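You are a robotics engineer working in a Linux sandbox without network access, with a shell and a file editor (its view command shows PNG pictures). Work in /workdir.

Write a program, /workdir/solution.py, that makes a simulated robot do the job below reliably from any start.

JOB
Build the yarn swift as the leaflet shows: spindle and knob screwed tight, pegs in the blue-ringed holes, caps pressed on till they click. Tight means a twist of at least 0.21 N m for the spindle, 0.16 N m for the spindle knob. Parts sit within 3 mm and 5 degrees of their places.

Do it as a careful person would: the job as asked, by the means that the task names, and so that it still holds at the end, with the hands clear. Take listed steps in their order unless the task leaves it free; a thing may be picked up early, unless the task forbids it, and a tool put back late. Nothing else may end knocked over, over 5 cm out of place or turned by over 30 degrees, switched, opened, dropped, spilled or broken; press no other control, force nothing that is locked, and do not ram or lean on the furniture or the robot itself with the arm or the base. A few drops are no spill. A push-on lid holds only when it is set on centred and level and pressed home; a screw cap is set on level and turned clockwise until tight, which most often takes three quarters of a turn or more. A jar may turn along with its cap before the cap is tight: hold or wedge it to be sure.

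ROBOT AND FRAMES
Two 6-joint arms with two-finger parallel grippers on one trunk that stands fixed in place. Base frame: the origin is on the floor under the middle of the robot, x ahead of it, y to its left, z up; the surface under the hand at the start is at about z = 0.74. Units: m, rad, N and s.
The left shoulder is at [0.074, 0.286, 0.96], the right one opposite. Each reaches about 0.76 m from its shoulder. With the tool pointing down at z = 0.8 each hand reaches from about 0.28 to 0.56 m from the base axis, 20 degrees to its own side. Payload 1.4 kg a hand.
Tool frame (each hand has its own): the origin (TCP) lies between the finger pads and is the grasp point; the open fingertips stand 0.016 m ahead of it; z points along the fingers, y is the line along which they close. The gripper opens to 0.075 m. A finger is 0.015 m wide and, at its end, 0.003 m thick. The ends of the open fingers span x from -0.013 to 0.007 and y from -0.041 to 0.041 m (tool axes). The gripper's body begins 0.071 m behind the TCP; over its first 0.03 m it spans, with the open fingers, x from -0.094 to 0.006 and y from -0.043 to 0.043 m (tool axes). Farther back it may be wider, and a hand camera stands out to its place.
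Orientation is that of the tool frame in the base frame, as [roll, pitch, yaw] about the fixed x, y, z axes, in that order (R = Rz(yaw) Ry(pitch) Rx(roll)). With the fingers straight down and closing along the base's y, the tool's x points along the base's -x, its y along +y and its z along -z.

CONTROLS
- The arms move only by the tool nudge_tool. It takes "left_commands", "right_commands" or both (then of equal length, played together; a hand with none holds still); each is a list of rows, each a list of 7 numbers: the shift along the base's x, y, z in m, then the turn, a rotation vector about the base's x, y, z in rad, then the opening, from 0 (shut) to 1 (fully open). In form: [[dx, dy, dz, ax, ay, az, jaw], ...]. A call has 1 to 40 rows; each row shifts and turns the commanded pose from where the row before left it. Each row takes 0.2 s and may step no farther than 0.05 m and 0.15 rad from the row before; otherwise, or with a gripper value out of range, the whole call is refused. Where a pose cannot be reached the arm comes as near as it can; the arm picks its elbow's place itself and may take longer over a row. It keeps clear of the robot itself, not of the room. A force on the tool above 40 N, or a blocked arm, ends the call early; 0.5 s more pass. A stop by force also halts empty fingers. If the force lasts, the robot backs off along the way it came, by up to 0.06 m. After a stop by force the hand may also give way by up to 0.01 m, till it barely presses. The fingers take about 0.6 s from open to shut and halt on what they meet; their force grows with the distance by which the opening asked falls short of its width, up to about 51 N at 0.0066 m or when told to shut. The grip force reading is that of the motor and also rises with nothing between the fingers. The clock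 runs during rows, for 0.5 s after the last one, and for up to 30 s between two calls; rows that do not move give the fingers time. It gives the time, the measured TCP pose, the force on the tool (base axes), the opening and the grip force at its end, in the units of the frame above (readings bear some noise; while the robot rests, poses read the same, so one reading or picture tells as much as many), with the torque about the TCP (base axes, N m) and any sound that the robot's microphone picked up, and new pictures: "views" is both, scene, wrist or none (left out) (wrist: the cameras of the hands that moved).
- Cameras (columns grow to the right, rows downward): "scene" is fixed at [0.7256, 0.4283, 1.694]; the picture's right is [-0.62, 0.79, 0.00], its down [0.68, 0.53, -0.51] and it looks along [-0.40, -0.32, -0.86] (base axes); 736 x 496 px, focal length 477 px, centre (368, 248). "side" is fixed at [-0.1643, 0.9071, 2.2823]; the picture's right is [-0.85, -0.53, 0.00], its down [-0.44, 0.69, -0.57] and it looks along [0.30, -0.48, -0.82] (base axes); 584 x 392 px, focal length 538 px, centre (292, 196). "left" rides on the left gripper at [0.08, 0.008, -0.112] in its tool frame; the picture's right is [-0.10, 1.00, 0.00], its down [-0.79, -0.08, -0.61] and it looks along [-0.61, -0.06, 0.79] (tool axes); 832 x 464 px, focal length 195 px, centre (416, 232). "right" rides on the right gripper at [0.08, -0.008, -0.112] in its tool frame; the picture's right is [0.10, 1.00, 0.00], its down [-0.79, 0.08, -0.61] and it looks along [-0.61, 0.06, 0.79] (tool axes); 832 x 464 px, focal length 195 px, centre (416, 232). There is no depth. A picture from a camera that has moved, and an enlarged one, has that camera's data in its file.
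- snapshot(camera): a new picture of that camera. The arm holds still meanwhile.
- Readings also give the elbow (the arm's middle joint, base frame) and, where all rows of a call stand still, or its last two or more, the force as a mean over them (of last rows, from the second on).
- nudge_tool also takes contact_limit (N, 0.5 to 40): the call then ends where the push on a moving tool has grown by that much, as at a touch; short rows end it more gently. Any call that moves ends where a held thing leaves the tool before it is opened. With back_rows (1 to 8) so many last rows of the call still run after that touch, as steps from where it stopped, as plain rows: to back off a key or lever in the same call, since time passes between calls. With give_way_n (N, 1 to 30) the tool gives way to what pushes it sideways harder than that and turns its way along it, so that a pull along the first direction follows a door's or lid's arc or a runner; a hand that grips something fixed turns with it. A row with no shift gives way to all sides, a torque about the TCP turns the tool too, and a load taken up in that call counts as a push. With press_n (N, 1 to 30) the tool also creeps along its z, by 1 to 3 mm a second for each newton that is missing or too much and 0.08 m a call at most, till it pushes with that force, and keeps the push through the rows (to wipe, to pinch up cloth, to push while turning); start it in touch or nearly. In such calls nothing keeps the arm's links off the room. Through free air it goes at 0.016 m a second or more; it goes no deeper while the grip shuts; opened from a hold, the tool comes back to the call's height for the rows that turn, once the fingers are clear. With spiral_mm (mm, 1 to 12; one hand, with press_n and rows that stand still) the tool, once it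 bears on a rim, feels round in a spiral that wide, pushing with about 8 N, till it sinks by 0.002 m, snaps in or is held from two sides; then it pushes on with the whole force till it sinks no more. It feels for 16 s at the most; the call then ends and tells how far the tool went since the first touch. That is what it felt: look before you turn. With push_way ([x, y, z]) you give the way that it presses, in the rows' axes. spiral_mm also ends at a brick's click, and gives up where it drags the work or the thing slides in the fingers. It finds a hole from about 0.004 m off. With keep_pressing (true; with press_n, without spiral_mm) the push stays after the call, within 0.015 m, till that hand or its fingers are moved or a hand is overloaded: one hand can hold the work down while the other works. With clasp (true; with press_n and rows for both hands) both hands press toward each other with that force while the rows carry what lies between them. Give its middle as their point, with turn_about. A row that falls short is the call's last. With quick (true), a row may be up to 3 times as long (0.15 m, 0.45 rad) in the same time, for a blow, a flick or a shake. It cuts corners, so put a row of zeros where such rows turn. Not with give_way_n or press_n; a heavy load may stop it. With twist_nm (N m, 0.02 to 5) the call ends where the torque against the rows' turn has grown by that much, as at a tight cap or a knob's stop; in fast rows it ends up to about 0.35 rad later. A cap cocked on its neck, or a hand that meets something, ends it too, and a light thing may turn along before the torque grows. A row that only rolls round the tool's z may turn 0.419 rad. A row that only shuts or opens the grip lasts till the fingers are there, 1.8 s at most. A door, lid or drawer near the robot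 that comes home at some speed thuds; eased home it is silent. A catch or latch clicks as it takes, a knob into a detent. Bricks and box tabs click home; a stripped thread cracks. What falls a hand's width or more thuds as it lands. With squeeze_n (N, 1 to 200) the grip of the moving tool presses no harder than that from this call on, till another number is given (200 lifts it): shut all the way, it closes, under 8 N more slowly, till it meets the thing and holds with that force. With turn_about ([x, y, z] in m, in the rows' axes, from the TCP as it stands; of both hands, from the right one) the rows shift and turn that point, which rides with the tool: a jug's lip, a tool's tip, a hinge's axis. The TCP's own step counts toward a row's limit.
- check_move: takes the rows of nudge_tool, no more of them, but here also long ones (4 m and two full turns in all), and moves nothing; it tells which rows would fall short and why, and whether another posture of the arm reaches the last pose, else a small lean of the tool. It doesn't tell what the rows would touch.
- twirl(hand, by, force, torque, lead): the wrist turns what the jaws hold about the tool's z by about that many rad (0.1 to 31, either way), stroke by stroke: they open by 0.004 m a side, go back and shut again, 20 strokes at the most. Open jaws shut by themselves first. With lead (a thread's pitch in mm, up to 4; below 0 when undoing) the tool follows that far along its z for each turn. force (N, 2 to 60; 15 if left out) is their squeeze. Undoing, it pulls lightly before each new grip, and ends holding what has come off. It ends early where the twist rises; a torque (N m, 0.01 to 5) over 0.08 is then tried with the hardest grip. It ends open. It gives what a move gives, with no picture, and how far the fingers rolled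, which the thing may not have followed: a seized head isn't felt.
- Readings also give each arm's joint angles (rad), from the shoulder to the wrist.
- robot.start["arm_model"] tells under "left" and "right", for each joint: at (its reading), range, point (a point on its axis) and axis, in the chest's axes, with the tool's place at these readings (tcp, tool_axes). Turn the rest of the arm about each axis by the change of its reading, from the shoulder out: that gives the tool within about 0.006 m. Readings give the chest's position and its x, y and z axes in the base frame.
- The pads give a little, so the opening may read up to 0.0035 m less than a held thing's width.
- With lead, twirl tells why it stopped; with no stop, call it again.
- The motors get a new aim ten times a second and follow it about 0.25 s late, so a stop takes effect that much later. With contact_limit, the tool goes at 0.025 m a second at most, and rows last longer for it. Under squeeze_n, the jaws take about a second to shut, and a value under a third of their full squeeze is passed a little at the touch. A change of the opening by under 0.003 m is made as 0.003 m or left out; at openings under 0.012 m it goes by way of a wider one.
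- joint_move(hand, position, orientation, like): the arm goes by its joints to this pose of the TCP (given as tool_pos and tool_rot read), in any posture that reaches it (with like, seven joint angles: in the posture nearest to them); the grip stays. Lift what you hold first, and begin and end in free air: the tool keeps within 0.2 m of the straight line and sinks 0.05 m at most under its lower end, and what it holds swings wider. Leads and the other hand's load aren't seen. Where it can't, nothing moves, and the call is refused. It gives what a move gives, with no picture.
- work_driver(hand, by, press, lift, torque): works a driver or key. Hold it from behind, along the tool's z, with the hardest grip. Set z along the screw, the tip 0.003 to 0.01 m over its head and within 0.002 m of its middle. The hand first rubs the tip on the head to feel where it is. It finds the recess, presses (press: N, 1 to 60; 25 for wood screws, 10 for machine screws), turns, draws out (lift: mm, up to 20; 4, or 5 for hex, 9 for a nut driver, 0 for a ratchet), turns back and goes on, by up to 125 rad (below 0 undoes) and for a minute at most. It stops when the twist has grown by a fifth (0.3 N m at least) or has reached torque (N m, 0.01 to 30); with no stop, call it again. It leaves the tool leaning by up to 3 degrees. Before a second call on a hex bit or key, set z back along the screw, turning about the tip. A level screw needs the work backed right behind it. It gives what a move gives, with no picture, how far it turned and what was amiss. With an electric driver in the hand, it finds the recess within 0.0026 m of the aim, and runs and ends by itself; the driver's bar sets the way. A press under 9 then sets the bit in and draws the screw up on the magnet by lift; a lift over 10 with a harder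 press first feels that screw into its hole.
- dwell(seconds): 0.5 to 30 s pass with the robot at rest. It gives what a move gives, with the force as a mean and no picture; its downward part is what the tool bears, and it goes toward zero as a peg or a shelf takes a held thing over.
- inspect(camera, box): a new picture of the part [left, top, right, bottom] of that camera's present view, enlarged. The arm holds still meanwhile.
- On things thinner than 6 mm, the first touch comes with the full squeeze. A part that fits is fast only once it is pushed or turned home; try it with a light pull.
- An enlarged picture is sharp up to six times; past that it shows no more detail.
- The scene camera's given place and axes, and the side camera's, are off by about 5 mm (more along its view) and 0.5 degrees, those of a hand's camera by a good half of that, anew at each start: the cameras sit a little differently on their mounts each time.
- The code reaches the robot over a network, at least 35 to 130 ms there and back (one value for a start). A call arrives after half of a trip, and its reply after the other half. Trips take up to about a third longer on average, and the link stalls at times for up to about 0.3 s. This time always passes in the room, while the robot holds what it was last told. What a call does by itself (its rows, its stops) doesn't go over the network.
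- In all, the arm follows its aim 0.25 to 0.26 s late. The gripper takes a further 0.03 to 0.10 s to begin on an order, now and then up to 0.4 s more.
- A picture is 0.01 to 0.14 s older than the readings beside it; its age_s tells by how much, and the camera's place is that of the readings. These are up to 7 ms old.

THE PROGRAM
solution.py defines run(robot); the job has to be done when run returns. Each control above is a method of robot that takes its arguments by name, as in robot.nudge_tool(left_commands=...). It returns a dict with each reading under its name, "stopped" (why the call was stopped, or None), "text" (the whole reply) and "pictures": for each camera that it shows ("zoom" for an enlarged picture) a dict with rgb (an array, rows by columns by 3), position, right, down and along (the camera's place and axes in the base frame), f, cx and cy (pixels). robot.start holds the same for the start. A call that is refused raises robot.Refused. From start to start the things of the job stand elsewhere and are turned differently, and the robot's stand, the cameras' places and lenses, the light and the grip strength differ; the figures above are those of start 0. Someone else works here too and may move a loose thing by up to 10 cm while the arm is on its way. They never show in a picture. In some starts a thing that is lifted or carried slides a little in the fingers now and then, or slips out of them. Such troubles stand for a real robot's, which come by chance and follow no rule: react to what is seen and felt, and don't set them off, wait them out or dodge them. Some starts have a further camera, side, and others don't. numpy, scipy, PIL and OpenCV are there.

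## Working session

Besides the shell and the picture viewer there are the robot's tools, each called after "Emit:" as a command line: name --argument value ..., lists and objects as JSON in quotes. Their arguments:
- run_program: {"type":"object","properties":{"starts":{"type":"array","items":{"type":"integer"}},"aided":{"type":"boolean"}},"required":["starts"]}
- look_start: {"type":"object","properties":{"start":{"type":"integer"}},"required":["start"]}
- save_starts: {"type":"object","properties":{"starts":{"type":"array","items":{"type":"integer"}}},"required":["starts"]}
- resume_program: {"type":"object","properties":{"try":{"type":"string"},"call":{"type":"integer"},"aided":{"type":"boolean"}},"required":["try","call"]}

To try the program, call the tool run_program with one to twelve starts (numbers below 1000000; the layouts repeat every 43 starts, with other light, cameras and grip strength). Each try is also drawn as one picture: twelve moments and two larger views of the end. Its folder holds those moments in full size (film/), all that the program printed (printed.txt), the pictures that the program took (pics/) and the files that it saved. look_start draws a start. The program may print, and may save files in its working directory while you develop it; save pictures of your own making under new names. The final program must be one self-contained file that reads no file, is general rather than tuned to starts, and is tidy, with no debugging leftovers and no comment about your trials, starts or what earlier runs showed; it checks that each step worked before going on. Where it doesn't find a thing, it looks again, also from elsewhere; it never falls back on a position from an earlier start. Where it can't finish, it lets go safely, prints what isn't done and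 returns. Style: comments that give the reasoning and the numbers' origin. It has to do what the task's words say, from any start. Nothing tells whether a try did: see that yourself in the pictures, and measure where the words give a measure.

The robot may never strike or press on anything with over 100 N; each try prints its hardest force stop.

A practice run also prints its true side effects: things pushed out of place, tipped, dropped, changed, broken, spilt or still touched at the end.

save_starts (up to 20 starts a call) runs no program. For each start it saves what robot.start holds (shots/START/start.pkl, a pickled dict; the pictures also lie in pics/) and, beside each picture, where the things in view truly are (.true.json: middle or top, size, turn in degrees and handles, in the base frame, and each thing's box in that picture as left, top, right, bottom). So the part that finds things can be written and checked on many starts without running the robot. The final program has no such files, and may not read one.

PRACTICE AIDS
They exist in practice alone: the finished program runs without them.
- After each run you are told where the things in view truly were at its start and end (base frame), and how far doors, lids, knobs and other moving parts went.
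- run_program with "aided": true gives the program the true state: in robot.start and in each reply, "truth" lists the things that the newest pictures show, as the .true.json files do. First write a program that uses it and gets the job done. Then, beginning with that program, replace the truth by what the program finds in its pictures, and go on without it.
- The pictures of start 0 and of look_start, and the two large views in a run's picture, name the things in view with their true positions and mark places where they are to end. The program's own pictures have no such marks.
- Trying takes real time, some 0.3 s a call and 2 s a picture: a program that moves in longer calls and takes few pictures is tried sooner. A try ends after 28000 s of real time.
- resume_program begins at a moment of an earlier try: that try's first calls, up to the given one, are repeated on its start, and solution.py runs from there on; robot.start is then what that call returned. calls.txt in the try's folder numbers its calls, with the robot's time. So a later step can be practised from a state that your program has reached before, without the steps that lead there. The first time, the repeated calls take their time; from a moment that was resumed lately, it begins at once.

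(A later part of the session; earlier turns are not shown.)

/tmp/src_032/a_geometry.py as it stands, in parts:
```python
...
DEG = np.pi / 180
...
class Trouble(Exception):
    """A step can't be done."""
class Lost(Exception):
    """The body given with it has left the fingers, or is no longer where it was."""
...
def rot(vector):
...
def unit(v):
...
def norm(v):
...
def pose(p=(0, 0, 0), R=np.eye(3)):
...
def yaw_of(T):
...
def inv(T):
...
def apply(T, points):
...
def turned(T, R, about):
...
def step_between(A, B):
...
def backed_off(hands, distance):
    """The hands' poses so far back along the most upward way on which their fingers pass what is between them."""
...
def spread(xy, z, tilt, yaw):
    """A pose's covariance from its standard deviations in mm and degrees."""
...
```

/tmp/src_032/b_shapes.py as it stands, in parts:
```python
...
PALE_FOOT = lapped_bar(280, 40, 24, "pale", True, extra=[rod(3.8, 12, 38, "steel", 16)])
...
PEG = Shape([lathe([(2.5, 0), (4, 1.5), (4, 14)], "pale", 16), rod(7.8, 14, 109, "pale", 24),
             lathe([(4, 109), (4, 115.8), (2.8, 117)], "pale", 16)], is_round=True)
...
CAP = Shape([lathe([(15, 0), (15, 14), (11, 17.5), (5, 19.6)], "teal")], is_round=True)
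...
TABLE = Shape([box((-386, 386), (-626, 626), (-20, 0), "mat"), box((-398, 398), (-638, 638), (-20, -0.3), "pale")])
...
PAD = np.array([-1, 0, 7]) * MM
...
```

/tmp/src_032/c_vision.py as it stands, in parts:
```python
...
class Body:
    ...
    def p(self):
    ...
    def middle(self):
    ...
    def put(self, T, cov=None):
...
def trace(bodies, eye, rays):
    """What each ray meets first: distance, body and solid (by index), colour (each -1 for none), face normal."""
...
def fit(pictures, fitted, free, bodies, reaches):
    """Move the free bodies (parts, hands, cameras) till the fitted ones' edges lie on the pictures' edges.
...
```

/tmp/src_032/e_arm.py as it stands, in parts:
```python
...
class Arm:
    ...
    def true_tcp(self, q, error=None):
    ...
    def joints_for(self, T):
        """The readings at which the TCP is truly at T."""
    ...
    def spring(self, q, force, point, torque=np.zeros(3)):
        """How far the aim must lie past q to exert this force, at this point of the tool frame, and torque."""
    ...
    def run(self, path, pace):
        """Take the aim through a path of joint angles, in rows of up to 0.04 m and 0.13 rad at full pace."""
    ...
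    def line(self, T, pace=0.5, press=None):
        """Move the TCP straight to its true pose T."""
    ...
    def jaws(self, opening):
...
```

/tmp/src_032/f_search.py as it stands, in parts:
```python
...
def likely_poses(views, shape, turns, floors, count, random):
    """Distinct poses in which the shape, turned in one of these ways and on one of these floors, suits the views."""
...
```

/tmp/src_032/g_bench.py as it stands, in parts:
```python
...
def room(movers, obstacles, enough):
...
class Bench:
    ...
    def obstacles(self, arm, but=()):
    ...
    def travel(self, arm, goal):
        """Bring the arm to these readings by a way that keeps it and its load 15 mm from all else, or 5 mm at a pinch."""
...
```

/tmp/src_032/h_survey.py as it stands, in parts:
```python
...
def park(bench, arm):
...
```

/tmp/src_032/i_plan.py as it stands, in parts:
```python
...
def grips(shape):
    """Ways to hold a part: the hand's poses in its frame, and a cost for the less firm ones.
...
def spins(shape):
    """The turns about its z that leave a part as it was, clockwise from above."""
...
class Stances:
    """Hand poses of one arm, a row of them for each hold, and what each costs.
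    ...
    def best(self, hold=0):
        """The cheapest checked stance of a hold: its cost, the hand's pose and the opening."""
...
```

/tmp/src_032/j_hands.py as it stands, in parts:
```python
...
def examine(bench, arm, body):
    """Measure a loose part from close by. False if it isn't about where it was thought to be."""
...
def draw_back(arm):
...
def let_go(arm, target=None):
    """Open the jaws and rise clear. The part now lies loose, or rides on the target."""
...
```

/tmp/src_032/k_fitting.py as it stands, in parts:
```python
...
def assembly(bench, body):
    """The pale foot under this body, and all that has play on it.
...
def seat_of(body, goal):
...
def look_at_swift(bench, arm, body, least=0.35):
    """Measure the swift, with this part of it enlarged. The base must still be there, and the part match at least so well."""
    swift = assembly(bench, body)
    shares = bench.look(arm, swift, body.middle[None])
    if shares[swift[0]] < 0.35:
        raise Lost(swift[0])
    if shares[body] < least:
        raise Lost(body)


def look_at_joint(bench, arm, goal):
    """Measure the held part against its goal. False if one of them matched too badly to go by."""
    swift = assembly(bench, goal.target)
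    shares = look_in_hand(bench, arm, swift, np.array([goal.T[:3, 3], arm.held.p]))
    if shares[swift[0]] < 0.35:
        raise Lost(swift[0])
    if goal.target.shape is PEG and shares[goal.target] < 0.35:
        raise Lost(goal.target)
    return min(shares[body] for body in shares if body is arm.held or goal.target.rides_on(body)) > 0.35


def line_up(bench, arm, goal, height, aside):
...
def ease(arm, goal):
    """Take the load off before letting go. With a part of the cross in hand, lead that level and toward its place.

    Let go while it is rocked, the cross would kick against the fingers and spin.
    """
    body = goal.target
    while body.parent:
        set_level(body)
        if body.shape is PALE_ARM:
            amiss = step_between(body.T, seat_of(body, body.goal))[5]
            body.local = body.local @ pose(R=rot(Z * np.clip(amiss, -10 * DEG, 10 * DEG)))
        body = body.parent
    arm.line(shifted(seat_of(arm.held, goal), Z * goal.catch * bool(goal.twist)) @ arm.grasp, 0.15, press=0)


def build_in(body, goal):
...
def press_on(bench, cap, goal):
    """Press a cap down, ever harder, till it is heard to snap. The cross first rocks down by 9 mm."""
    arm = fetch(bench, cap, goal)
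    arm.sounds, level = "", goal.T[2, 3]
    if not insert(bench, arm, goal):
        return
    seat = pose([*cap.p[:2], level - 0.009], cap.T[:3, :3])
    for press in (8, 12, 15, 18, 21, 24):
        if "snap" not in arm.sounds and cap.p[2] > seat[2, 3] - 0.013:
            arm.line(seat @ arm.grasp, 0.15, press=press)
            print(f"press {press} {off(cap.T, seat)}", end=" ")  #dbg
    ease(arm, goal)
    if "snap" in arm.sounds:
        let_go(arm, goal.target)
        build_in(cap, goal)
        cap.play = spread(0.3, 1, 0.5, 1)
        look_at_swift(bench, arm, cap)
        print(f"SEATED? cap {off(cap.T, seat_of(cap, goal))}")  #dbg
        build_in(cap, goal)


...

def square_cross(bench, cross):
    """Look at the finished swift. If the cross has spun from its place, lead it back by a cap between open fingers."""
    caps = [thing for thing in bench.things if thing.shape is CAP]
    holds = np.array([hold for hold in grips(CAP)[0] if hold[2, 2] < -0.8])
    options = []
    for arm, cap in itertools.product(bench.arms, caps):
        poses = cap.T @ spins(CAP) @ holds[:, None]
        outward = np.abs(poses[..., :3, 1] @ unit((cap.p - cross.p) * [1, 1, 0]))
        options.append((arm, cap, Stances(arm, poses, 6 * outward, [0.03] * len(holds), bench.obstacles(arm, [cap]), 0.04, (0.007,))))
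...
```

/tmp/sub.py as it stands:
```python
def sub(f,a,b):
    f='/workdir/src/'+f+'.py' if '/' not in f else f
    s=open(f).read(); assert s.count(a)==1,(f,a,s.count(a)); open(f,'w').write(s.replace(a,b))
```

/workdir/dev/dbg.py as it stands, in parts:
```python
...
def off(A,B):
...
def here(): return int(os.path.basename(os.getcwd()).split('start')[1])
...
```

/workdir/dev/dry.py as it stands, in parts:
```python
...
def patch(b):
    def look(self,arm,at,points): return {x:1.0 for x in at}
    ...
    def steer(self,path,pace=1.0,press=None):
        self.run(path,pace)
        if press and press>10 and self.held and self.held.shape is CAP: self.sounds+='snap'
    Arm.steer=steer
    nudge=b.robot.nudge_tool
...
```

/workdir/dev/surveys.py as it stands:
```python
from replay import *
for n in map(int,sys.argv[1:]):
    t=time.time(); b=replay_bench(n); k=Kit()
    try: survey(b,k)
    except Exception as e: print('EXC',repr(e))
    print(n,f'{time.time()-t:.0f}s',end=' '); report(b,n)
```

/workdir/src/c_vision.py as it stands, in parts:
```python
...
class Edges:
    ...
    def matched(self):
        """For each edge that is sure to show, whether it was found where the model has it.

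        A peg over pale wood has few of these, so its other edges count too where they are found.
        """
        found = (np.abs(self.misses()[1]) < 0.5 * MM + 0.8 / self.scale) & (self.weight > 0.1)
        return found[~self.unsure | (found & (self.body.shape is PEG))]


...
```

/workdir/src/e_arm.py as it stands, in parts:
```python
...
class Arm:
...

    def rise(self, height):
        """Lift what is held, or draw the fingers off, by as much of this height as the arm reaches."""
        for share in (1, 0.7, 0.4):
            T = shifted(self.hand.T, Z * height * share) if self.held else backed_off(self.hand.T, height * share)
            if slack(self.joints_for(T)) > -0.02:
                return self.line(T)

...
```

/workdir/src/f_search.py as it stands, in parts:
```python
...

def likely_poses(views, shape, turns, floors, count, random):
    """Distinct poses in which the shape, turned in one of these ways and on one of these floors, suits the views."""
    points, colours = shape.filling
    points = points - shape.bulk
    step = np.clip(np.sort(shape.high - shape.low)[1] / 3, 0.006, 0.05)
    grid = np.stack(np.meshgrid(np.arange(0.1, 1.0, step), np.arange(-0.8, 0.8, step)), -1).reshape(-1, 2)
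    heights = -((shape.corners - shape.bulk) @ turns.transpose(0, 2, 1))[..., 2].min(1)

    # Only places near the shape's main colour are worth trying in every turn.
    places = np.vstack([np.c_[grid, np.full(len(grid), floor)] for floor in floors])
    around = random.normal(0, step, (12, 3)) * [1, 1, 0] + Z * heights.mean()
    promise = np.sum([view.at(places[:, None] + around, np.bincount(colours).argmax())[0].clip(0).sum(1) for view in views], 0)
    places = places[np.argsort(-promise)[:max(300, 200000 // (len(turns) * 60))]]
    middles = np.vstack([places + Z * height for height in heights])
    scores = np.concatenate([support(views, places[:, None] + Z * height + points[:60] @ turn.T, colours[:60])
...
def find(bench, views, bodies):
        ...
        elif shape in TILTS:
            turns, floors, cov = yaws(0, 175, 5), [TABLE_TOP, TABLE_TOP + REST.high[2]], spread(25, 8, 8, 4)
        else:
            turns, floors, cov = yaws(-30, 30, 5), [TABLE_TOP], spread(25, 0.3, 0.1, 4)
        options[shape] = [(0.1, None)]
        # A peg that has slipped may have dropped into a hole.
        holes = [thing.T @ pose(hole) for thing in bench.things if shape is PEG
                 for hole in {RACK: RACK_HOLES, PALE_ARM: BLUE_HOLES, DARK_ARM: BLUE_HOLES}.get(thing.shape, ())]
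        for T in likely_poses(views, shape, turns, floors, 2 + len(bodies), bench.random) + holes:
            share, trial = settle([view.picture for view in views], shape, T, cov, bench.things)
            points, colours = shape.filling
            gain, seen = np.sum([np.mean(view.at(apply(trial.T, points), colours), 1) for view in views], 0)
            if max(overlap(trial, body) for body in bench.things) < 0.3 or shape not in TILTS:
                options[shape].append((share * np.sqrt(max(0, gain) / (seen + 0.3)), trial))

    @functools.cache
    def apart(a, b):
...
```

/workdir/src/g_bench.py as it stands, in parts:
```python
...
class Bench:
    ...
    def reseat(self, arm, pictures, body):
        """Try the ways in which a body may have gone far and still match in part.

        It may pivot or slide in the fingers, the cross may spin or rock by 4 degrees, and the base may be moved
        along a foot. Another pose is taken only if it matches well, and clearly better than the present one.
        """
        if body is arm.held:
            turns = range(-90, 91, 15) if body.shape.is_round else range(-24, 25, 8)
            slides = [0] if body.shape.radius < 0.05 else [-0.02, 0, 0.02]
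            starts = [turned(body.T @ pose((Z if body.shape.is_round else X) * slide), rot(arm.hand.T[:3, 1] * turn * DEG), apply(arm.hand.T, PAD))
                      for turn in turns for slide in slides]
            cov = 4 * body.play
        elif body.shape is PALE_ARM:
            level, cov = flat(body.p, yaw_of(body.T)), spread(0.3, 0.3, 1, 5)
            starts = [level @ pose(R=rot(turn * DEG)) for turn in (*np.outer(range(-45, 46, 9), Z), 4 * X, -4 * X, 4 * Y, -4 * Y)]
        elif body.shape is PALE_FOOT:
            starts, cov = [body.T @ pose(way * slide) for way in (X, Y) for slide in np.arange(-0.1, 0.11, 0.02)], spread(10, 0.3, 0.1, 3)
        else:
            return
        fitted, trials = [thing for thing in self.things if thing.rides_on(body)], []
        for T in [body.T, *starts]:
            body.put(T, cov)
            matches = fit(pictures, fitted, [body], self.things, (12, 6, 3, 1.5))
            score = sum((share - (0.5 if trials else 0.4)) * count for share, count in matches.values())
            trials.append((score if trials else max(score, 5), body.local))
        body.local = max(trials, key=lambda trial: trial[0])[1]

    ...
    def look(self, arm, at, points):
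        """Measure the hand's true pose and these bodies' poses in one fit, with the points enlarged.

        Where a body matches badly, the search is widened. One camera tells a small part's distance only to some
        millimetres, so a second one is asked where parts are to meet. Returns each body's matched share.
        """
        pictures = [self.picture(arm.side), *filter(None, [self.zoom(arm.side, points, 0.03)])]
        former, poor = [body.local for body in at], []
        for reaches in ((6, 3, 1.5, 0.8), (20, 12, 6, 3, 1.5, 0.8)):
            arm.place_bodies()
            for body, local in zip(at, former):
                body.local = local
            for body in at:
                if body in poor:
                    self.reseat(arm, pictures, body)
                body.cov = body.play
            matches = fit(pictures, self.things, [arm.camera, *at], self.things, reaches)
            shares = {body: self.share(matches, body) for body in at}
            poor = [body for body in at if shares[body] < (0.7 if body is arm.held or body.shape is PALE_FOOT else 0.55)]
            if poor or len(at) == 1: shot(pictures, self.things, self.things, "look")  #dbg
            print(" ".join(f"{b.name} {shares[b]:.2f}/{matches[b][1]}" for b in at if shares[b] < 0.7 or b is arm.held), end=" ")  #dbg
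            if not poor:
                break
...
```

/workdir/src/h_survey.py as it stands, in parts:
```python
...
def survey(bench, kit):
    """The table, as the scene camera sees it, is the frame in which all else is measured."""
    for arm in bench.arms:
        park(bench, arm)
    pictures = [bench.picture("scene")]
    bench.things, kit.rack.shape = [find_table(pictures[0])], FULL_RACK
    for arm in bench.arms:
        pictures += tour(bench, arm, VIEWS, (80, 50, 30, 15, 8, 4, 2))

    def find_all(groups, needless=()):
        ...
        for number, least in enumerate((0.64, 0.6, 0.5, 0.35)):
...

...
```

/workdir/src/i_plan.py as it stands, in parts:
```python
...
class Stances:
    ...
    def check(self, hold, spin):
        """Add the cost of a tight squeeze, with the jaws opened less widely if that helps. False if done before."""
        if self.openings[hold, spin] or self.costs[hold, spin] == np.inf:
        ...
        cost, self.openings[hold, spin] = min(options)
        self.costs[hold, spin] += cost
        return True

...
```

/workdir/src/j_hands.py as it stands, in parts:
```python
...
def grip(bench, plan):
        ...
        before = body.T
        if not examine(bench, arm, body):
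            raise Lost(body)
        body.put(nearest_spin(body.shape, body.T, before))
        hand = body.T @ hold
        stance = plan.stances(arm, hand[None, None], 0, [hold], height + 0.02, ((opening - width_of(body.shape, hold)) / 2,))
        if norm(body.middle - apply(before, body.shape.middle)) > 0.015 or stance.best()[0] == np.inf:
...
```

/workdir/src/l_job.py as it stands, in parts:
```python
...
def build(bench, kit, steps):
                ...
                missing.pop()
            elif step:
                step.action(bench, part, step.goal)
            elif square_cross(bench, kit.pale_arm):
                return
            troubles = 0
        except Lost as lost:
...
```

```bash
cd /workdir; python3 - <<'E'
exec(open('/tmp/sub.py').read())
# vision: edges of held or built-in round parts
sub('c_vision','''        A peg over pale wood has few of these, so its other edges count too where they are found.
''','''        A peg over pale wood has few of these, and so has a small part in the fingers or on the swift, seen
        against the room. Their other edges count too where they are found.
''')
sub('c_vision','''        return found[~self.unsure | (found & (self.body.shape is PEG))]''',
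'''        lenient = self.body.shape is PEG or (self.body.shape.is_round and self.body.parent is not None)
        return found[~self.unsure | (found & lenient)]''')
# search: only on the mat, more candidates with more views
sub('f_search','def likely_poses(views, shape, turns, floors, count, random):','def likely_poses(bench, views, shape, turns, floors, count):')
sub('f_search','''    points, colours = shape.filling
    points = points - shape.bulk
    step = np.clip(np.sort(shape.high - shape.low)[1] / 3, 0.006, 0.05)
    grid = np.stack(np.meshgrid(np.arange(0.1, 1.0, step), np.arange(-0.8, 0.8, step)), -1).reshape(-1, 2)
''','''    (points, colours), random = shape.filling, bench.random
    points = points - shape.bulk
    step = np.clip(np.sort(shape.high - shape.low)[1] / 3, 0.006, 0.05)
    # The table's rim is left out: its glare can look like any pale part.
    mat = np.meshgrid(*(np.arange(-half, half, step) for half in TABLE.high[:2] - 0.025), 0)
    grid = apply(bench.things[0].T, np.stack(mat, -1).reshape(-1, 3))[:, :2]
''')
sub('f_search','likely_poses(views, shape, turns, floors, 2 + len(bodies), bench.random)','likely_poses(bench, views, shape, turns, floors, len(bodies) + 2 + len(views) // 6)')
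# reseat
sub('g_bench','''        along a foot. Another pose is taken only if it matches well, and clearly better than the present one.
        """
        if body is arm.held:
            turns = range(-90, 91, 15) if body.shape.is_round else range(-24, 25, 8)
            slides = [0] if body.shape.radius < 0.05 else [-0.02, 0, 0.02]
''','''        along a foot. Another pose is taken only if it matches well, and clearly better than the present one;
        a round part has nearly the same outline in several, so most is asked there.
        """
        if body is arm.held:
            turns = sorted(range(-90, 91, 15) if body.shape.is_round else range(-24, 25, 8), key=abs)
            slides = [0] if body.shape.radius < 0.05 else [0, -0.02, 0.02]
''')
sub('g_bench','''            starts = [level @ pose(R=rot(turn * DEG)) for turn in (*np.outer(range(-45, 46, 9), Z), 4 * X, -4 * X, 4 * Y, -4 * Y)]''',
'''            turns = sorted([*np.outer(range(-45, 46, 9), Z), 4 * X, -4 * X, 4 * Y, -4 * Y], key=norm)
            starts = [level @ pose(R=rot(turn * DEG)) for turn in turns]''')
sub('g_bench','''            matches = fit(pictures, fitted, [body], self.things, (12, 6, 3, 1.5))
            score = sum((share - (0.5 if trials else 0.4)) * count for share, count in matches.values())
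            trials.append((score if trials else max(score, 5), body.local))
''','''            shares, counts = np.array([*fit(pictures, fitted, [body], self.things, (12, 6, 3, 1.5)).values()]).T
            score = (shares - (0.7 if body.shape.is_round else 0.5)) @ counts if trials else max((shares - 0.4) @ counts, 5)
            trials.append((score, body.local))
            if (shares - 0.75) @ counts > 10:
                break
''')
sub('g_bench','''        former, poor = [body.local for body in at], []
''','''        former, shares = [body.local for body in at], dict.fromkeys(at, 1)
''')
sub('g_bench','''                if body in poor:
''','''                if shares[body] < (0.7 if body.goal and body.shape is PALE_FOOT else 0.5):
''')
# push
sub('e_arm','''    def rise(self, height):''','''    def push(self, force):
        """Bear down harder by so many newtons for half a second, and ease off again.

        That is done in one call, since a call that ends with the arm so far behind its command counts as blocked.
        """
        self.run([self.aim + self.spring(self.q, -Z * force, self.working_point)] * 3 + [self.aim], 0.5)

    def rise(self, height):''')
# line of sight
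sub('i_plan','''        """Add the cost of a tight squeeze, with the jaws opened less widely if that helps. False if done before."""''',
'''        """Add the costs of a hidden view and of a tight squeeze, with the jaws opened less widely if that helps.

        False if that was done before.
        """''')
sub('i_plan','''        self.costs[hold, spin] += cost
''','''        eye = (self.arm.true_tcp(high) @ self.arm.mount)[:3, 3]
        sight = apply(self.poses[hold, spin], PAD) + 0.02 * np.array([X, -X, Y, -Y]) - eye
        self.costs[hold, spin] += cost + 6 * np.mean(trace(self.obstacles, eye, unit(sight))[0] < np.linalg.norm(sight, axis=1) - 0.03)
''')
sub('j_hands','''        if not examine(bench, arm, body):
            raise Lost(body)
        body.put(nearest_spin''','''        if not examine(bench, arm, body):
            # It may only show badly from here.
            arm.mishaps.append(arm.joints_for(hand))
            raise Lost(body)
        body.put(nearest_spin''')
sub('j_hands','''    for arm in bench.arms:
        draw_back(arm)
    before, play''','''    for arm in bench.arms:
        draw_back(arm)
    if body.goal and review(bench, body)[body] > 0.6:
        return
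    before, play''')
# fitting
sub('k_fitting','''    """Measure the swift, with this part of it enlarged. The base must still be there, and the part match at least so well."""
    swift = assembly(bench, body)
    shares = bench.look(arm, swift, body.middle[None])
    if shares[swift[0]] < 0.35:
        raise Lost(swift[0])
    if shares[body] < least:
        raise Lost(body)
''','''    """Measure the swift, with this part of it enlarged. The base must still be there, and the part match at least so well.

    What was just let go may still wobble, so a poor look is repeated.
    """
    for _ in range(2):
        swift = assembly(bench, body)
        shares = bench.look(arm, swift, body.middle[None])
        if shares[swift[0]] > 0.35 and shares[body] >= least:
            return
    raise Lost(body if shares[swift[0]] > 0.35 else swift[0])


def review(bench, body):
    """Measure the whole swift, of which this is a part, from afar. Returns the matched shares."""
    for arm in bench.arms:
        park(bench, arm)
    swift = assembly(bench, body)
    corners = np.vstack([apply(part.T, part.shape.corners) for part in swift])
    return bench.look(bench.left if bench.right.held else bench.right, swift, corners)
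''')
sub('k_fitting','''    """Press a cap down, ever harder, till it is heard to snap. The cross first rocks down by 9 mm."""''',
'''    """Press a cap down, ever harder, till it is heard to snap. The cross first rocks down by 9 mm.

    A hand that sinks much farther under the first, light press has slid off the peg.
    """''')
sub('k_fitting','''    for press in (8, 12, 15, 18, 21, 24):
        if "snap" not in arm.sounds and cap.p[2] > seat[2, 3] - 0.013:
            arm.line(seat @ arm.grasp, 0.15, press=press)
            print(f"press {press} {off(cap.T, seat)}", end=" ")  #dbg
    ease(arm, goal)
    if "snap" in arm.sounds:
        let_go(arm, goal.target)
        build_in(cap, goal)
        cap.play = spread(0.3, 1, 0.5, 1)
        look_at_swift(bench, arm, cap)
        print(f"SEATED? cap {off(cap.T, seat_of(cap, goal))}")  #dbg
        build_in(cap, goal)
''','''    try:
        for more in (11, 15, 18, 21):
            arm.line(seat @ arm.grasp, 0.15, press=6)
            print(f"press {more + 6} {off(cap.T, seat)}", end=" ")  #dbg
            if cap.p[2] > seat[2, 3] - 0.01:
                arm.push(more)
            if "snap" in arm.sounds:
                break
    except Trouble:
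        # Once it has snapped, the cap must be let go here: lifting it would pull the peg out.
        if "snap" not in arm.sounds:
            raise
    ease(arm, goal)
    if "snap" in arm.sounds:
        let_go(arm, goal.target)
        build_in(cap, goal)
        look_at_swift(bench, arm, goal.target)
        print(f"SEATED? cap; peg {off(goal.target.T, seat_of(goal.target, goal.target.goal))} cross {yaw_of(inv(goal.target.parent.goal.T) @ goal.target.parent.T) / DEG:.1f}")  #dbg
''')
s=open('src/k_fitting.py').read()
i=s.index('def square_cross')
s=s[:i]+'''def spun_by(cross):
    """The turn that would bring the cross to its place."""
    return step_between(cross.T, seat_of(cross, cross.goal))[5]


def square_cross(bench, cross):
    """Look the finished swift over. If the cross has spun from its place, lead it back by a cap. True if all is well."""
    for part, share in review(bench, cross).items():
        if share < 0.35:
            raise Lost(part)
    print(f"CROSS {spun_by(cross) / DEG:.1f}")  #dbg
    if abs(spun_by(cross)) < 1.5 * DEG:
        return True
    holds = np.array([hold for hold in grips(CAP)[0] if hold[2, 2] < -0.8])
    options = []
    for arm, cap in itertools.product(bench.arms, (thing for thing in bench.things if thing.shape is CAP)):
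        # The jaws close along the cap's way round, and so keep its peg from leaning in its hole.
        poses = cap.T @ spins(CAP) @ holds[:, None]
        outward = np.abs(poses[..., :3, 1] @ unit((cap.p - cross.p) * [1, 1, 0]))
        stances = Stances(arm, poses, 6 * outward, [0.03] * len(holds), bench.obstacles(arm, [cap]), 0.04, (0.007,))
        options += [(*stances.best(hold), arm, cap) for hold in range(len(holds))]
    cost, hand, opening, arm, cap = min(options, key=lambda option: option[0])
    if cost == np.inf:
        raise Trouble("no cap can be reached to turn the cross by")
    hold = inv(cap.T) @ hand
    arm.opening = opening
    bench.travel(arm, arm.joints_for(backed_off(hand, 0.04)))
    for height in (0.02, 0):
        look_at_swift(bench, arm, cap.parent)
        arm.line(backed_off(cap.T @ hold, height))
    arm.jaws(0)
    spin = rot(Z * np.clip(spun_by(cross), -20 * DEG, 20 * DEG))
    cross.put(turned(cross.T, spin, cross.p))
    arm.line(cap.T @ hold, 0.08, press=0)
    arm.jaws(opening)
    arm.rise(0.04)
    return False
'''
open('src/k_fitting.py','w').write(s)
sub('k_fitting','''            amiss = step_between(body.T, seat_of(body, body.goal))[5]
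            body.local = body.local @ pose(R=rot(Z * np.clip(amiss, -10 * DEG, 10 * DEG)))''','''            body.local = body.local @ pose(R=rot(Z * np.clip(spun_by(body), -10 * DEG, 10 * DEG)))''')
sub('l_job','''            elif step:
                step.action''','''            elif step:
                # Where a step on the cross fails again and again, the cross may have spun out of the hand's sight.
                if kit.pale_arm.goal and tries[task] % 3 == 0:
                    review(bench, kit.pale_arm)
                step.action''')
sub('/workdir/dev/dry.py','''        if press and press>10 and self.held and self.held.shape is CAP: self.sounds+='snap'
''','''    def push(self,force): self.sounds+='snap'
    Arm.push=push
''')
E
sh /tmp/dryall.sh 2 7 0 13; cd dev; OMP_NUM_THREADS=1 python3 surveys.py 1 4 5 6 8 | grep -v '^leaflet' > /tmp/sv1.txt & cd /workdir/dev; OMP_NUM_THREADS=1 python3 surveys.py 9 10 11 14 16 | grep -v '^leaflet' > /tmp/sv2.txt; wait; cat /tmp/sv1.txt /tmp/sv2.txt
```

```text
7 24s site 1.7 (array([ 0.38, -0.01]), 90) from  spindle 8.8/1; ALL DONE
2 24s site 1.2 (array([ 0.38, -0.01]), 90) from  spindle 8.7/1; ALL DONE
0 24s site 0.1 None from [ 0.36 -0.01] spindle 10.7/1; ALL DONE
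13 25s site 1.6 (array([ 0.38, -0.01]), 90) from  spindle 6.7/1; ALL DONE
cap 0.96 cap 0.81 cap 0.82 cap 0.84 bush 0.85 spindle 0.80 knob 0.97
1 62s things 19
cap 0.77 cap 0.87 cap 0.87 cap 0.73 bush 0.96 spindle 0.85 knob 0.99
4 60s things 19
cap 0.92 cap 0.85 cap 0.86 cap 0.85 bush 0.91 spindle 0.87 knob 0.96
5 63s things 19
cap 0.96 cap 0.83 cap 0.80 cap 0.80 bush 0.84 spindle 0.77 knob 0.93
6 57s [cap [ 0 -1 -3] 22/0] [cap [ 0 -1 -2] 17/0] things 19
cap 0.75 cap 0.79 cap 0.62 cap 0.84 bush 0.90 spindle 0.78 knob 0.94
cap 0.75 cap 0.81 cap 0.58 cap 0.86 bush 0.89 spindle 0.77 knob 0.93
EXC IndexError('list index out of range')
8 56s [dark foot [-3  2 -2] 1/0] [cap [-1  1 -2] 21/0] things 18
cap 0.84 cap 0.69 cap 0.66 cap 0.70 bush 0.91 spindle 0.75 knob 0.52
cap 0.86 cap 0.67 cap 0.64 cap 0.70 bush 0.91 spindle 0.77 knob 0.43
EXC IndexError('list index out of range')
9 65s things 17
cap 0.87 cap 0.93 cap 0.82 cap 0.88 bush 0.86 spindle 0.84 knob 0.96
10 69s things 19
cap 0.85 cap 0.86 cap 0.88 cap 0.83 bush 0.92 spindle 0.82 knob 1.00
11 64s [dark foot [-1  4  1] 22/0] things 19
cap 0.87 cap 0.87 cap 0.89 cap 0.82 bush 0.96 spindle 0.79 knob 1.00
14 60s things 18
cap 0.91 cap 0.89 cap 0.88 cap 0.94 bush 0.90 spindle 0.94 knob 0.94
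16 56s things 18
```

```bash
cd /workdir; wc -l src/*; cat dev/build.sh; cat dev/main.py; ls runs | tail -20
```

```text
   102 src/a_geometry.py
   158 src/b_shapes.py
   287 src/c_vision.py
    46 src/d_kinematics.py
   189 src/e_arm.py
   221 src/f_search.py
   194 src/g_bench.py
   100 src/h_survey.py
   258 src/i_plan.py
   175 src/j_hands.py
   334 src/k_fitting.py
   144 src/l_job.py
    12 src/z_run.py
  2220 total
#!/bin/sh
# dev/build.sh [final]: concatenates src into solution.py; the development build keeps the #dbg lines and ends with dev/main.py
cd /workdir
if [ "$1" = final ]; then cat src/[a-z]_*.py | grep -v '#dbg$' > solution.py
else (cat src/[a-y]_*.py; cat dev/dbg.py; cat dev/main.py) > solution.py; fi
RESUME=('027','hover560')
def go(b,k):
    if not b.things: survey(b,k)
    build(b,k,b.steps)
    finish(b,b.steps); print('ALL DONE cross',yaw_of(k.pale_arm.local)/DEG)
def rewind(b,robot):
    a=b.right; peg=a.held; a.held=None; peg.attach(None); k=b.kit
    free=max((k.rack.T@pose(h) for h in RACK_HOLES),key=lambda T:min(norm(p.p-T[:3,3]) for p in k.pegs))
    peg.put(free); b.robot.n=547
    for a in b.arms: a.take_in(robot.start); a.aim=a.q.copy(); a.opening=a.width
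def run(robot):
    if robot.start['clock']>1: b=resumed(robot,*RESUME); rewind(b,robot)
    else: b=Bench(Counted(robot)); b.kit=Kit(); b.steps=leaflet(b.kit)
    guarded(b,go)
027_start7
027_start8
028_start1
028_start8
029_start1
029_start6
029_start7
029_start8
030_start6
031_start6
032_start0
032_start12
032_start13
032_start17
032_start19
032_start2
032_start3
032_start7
033_start0
034_start0
```

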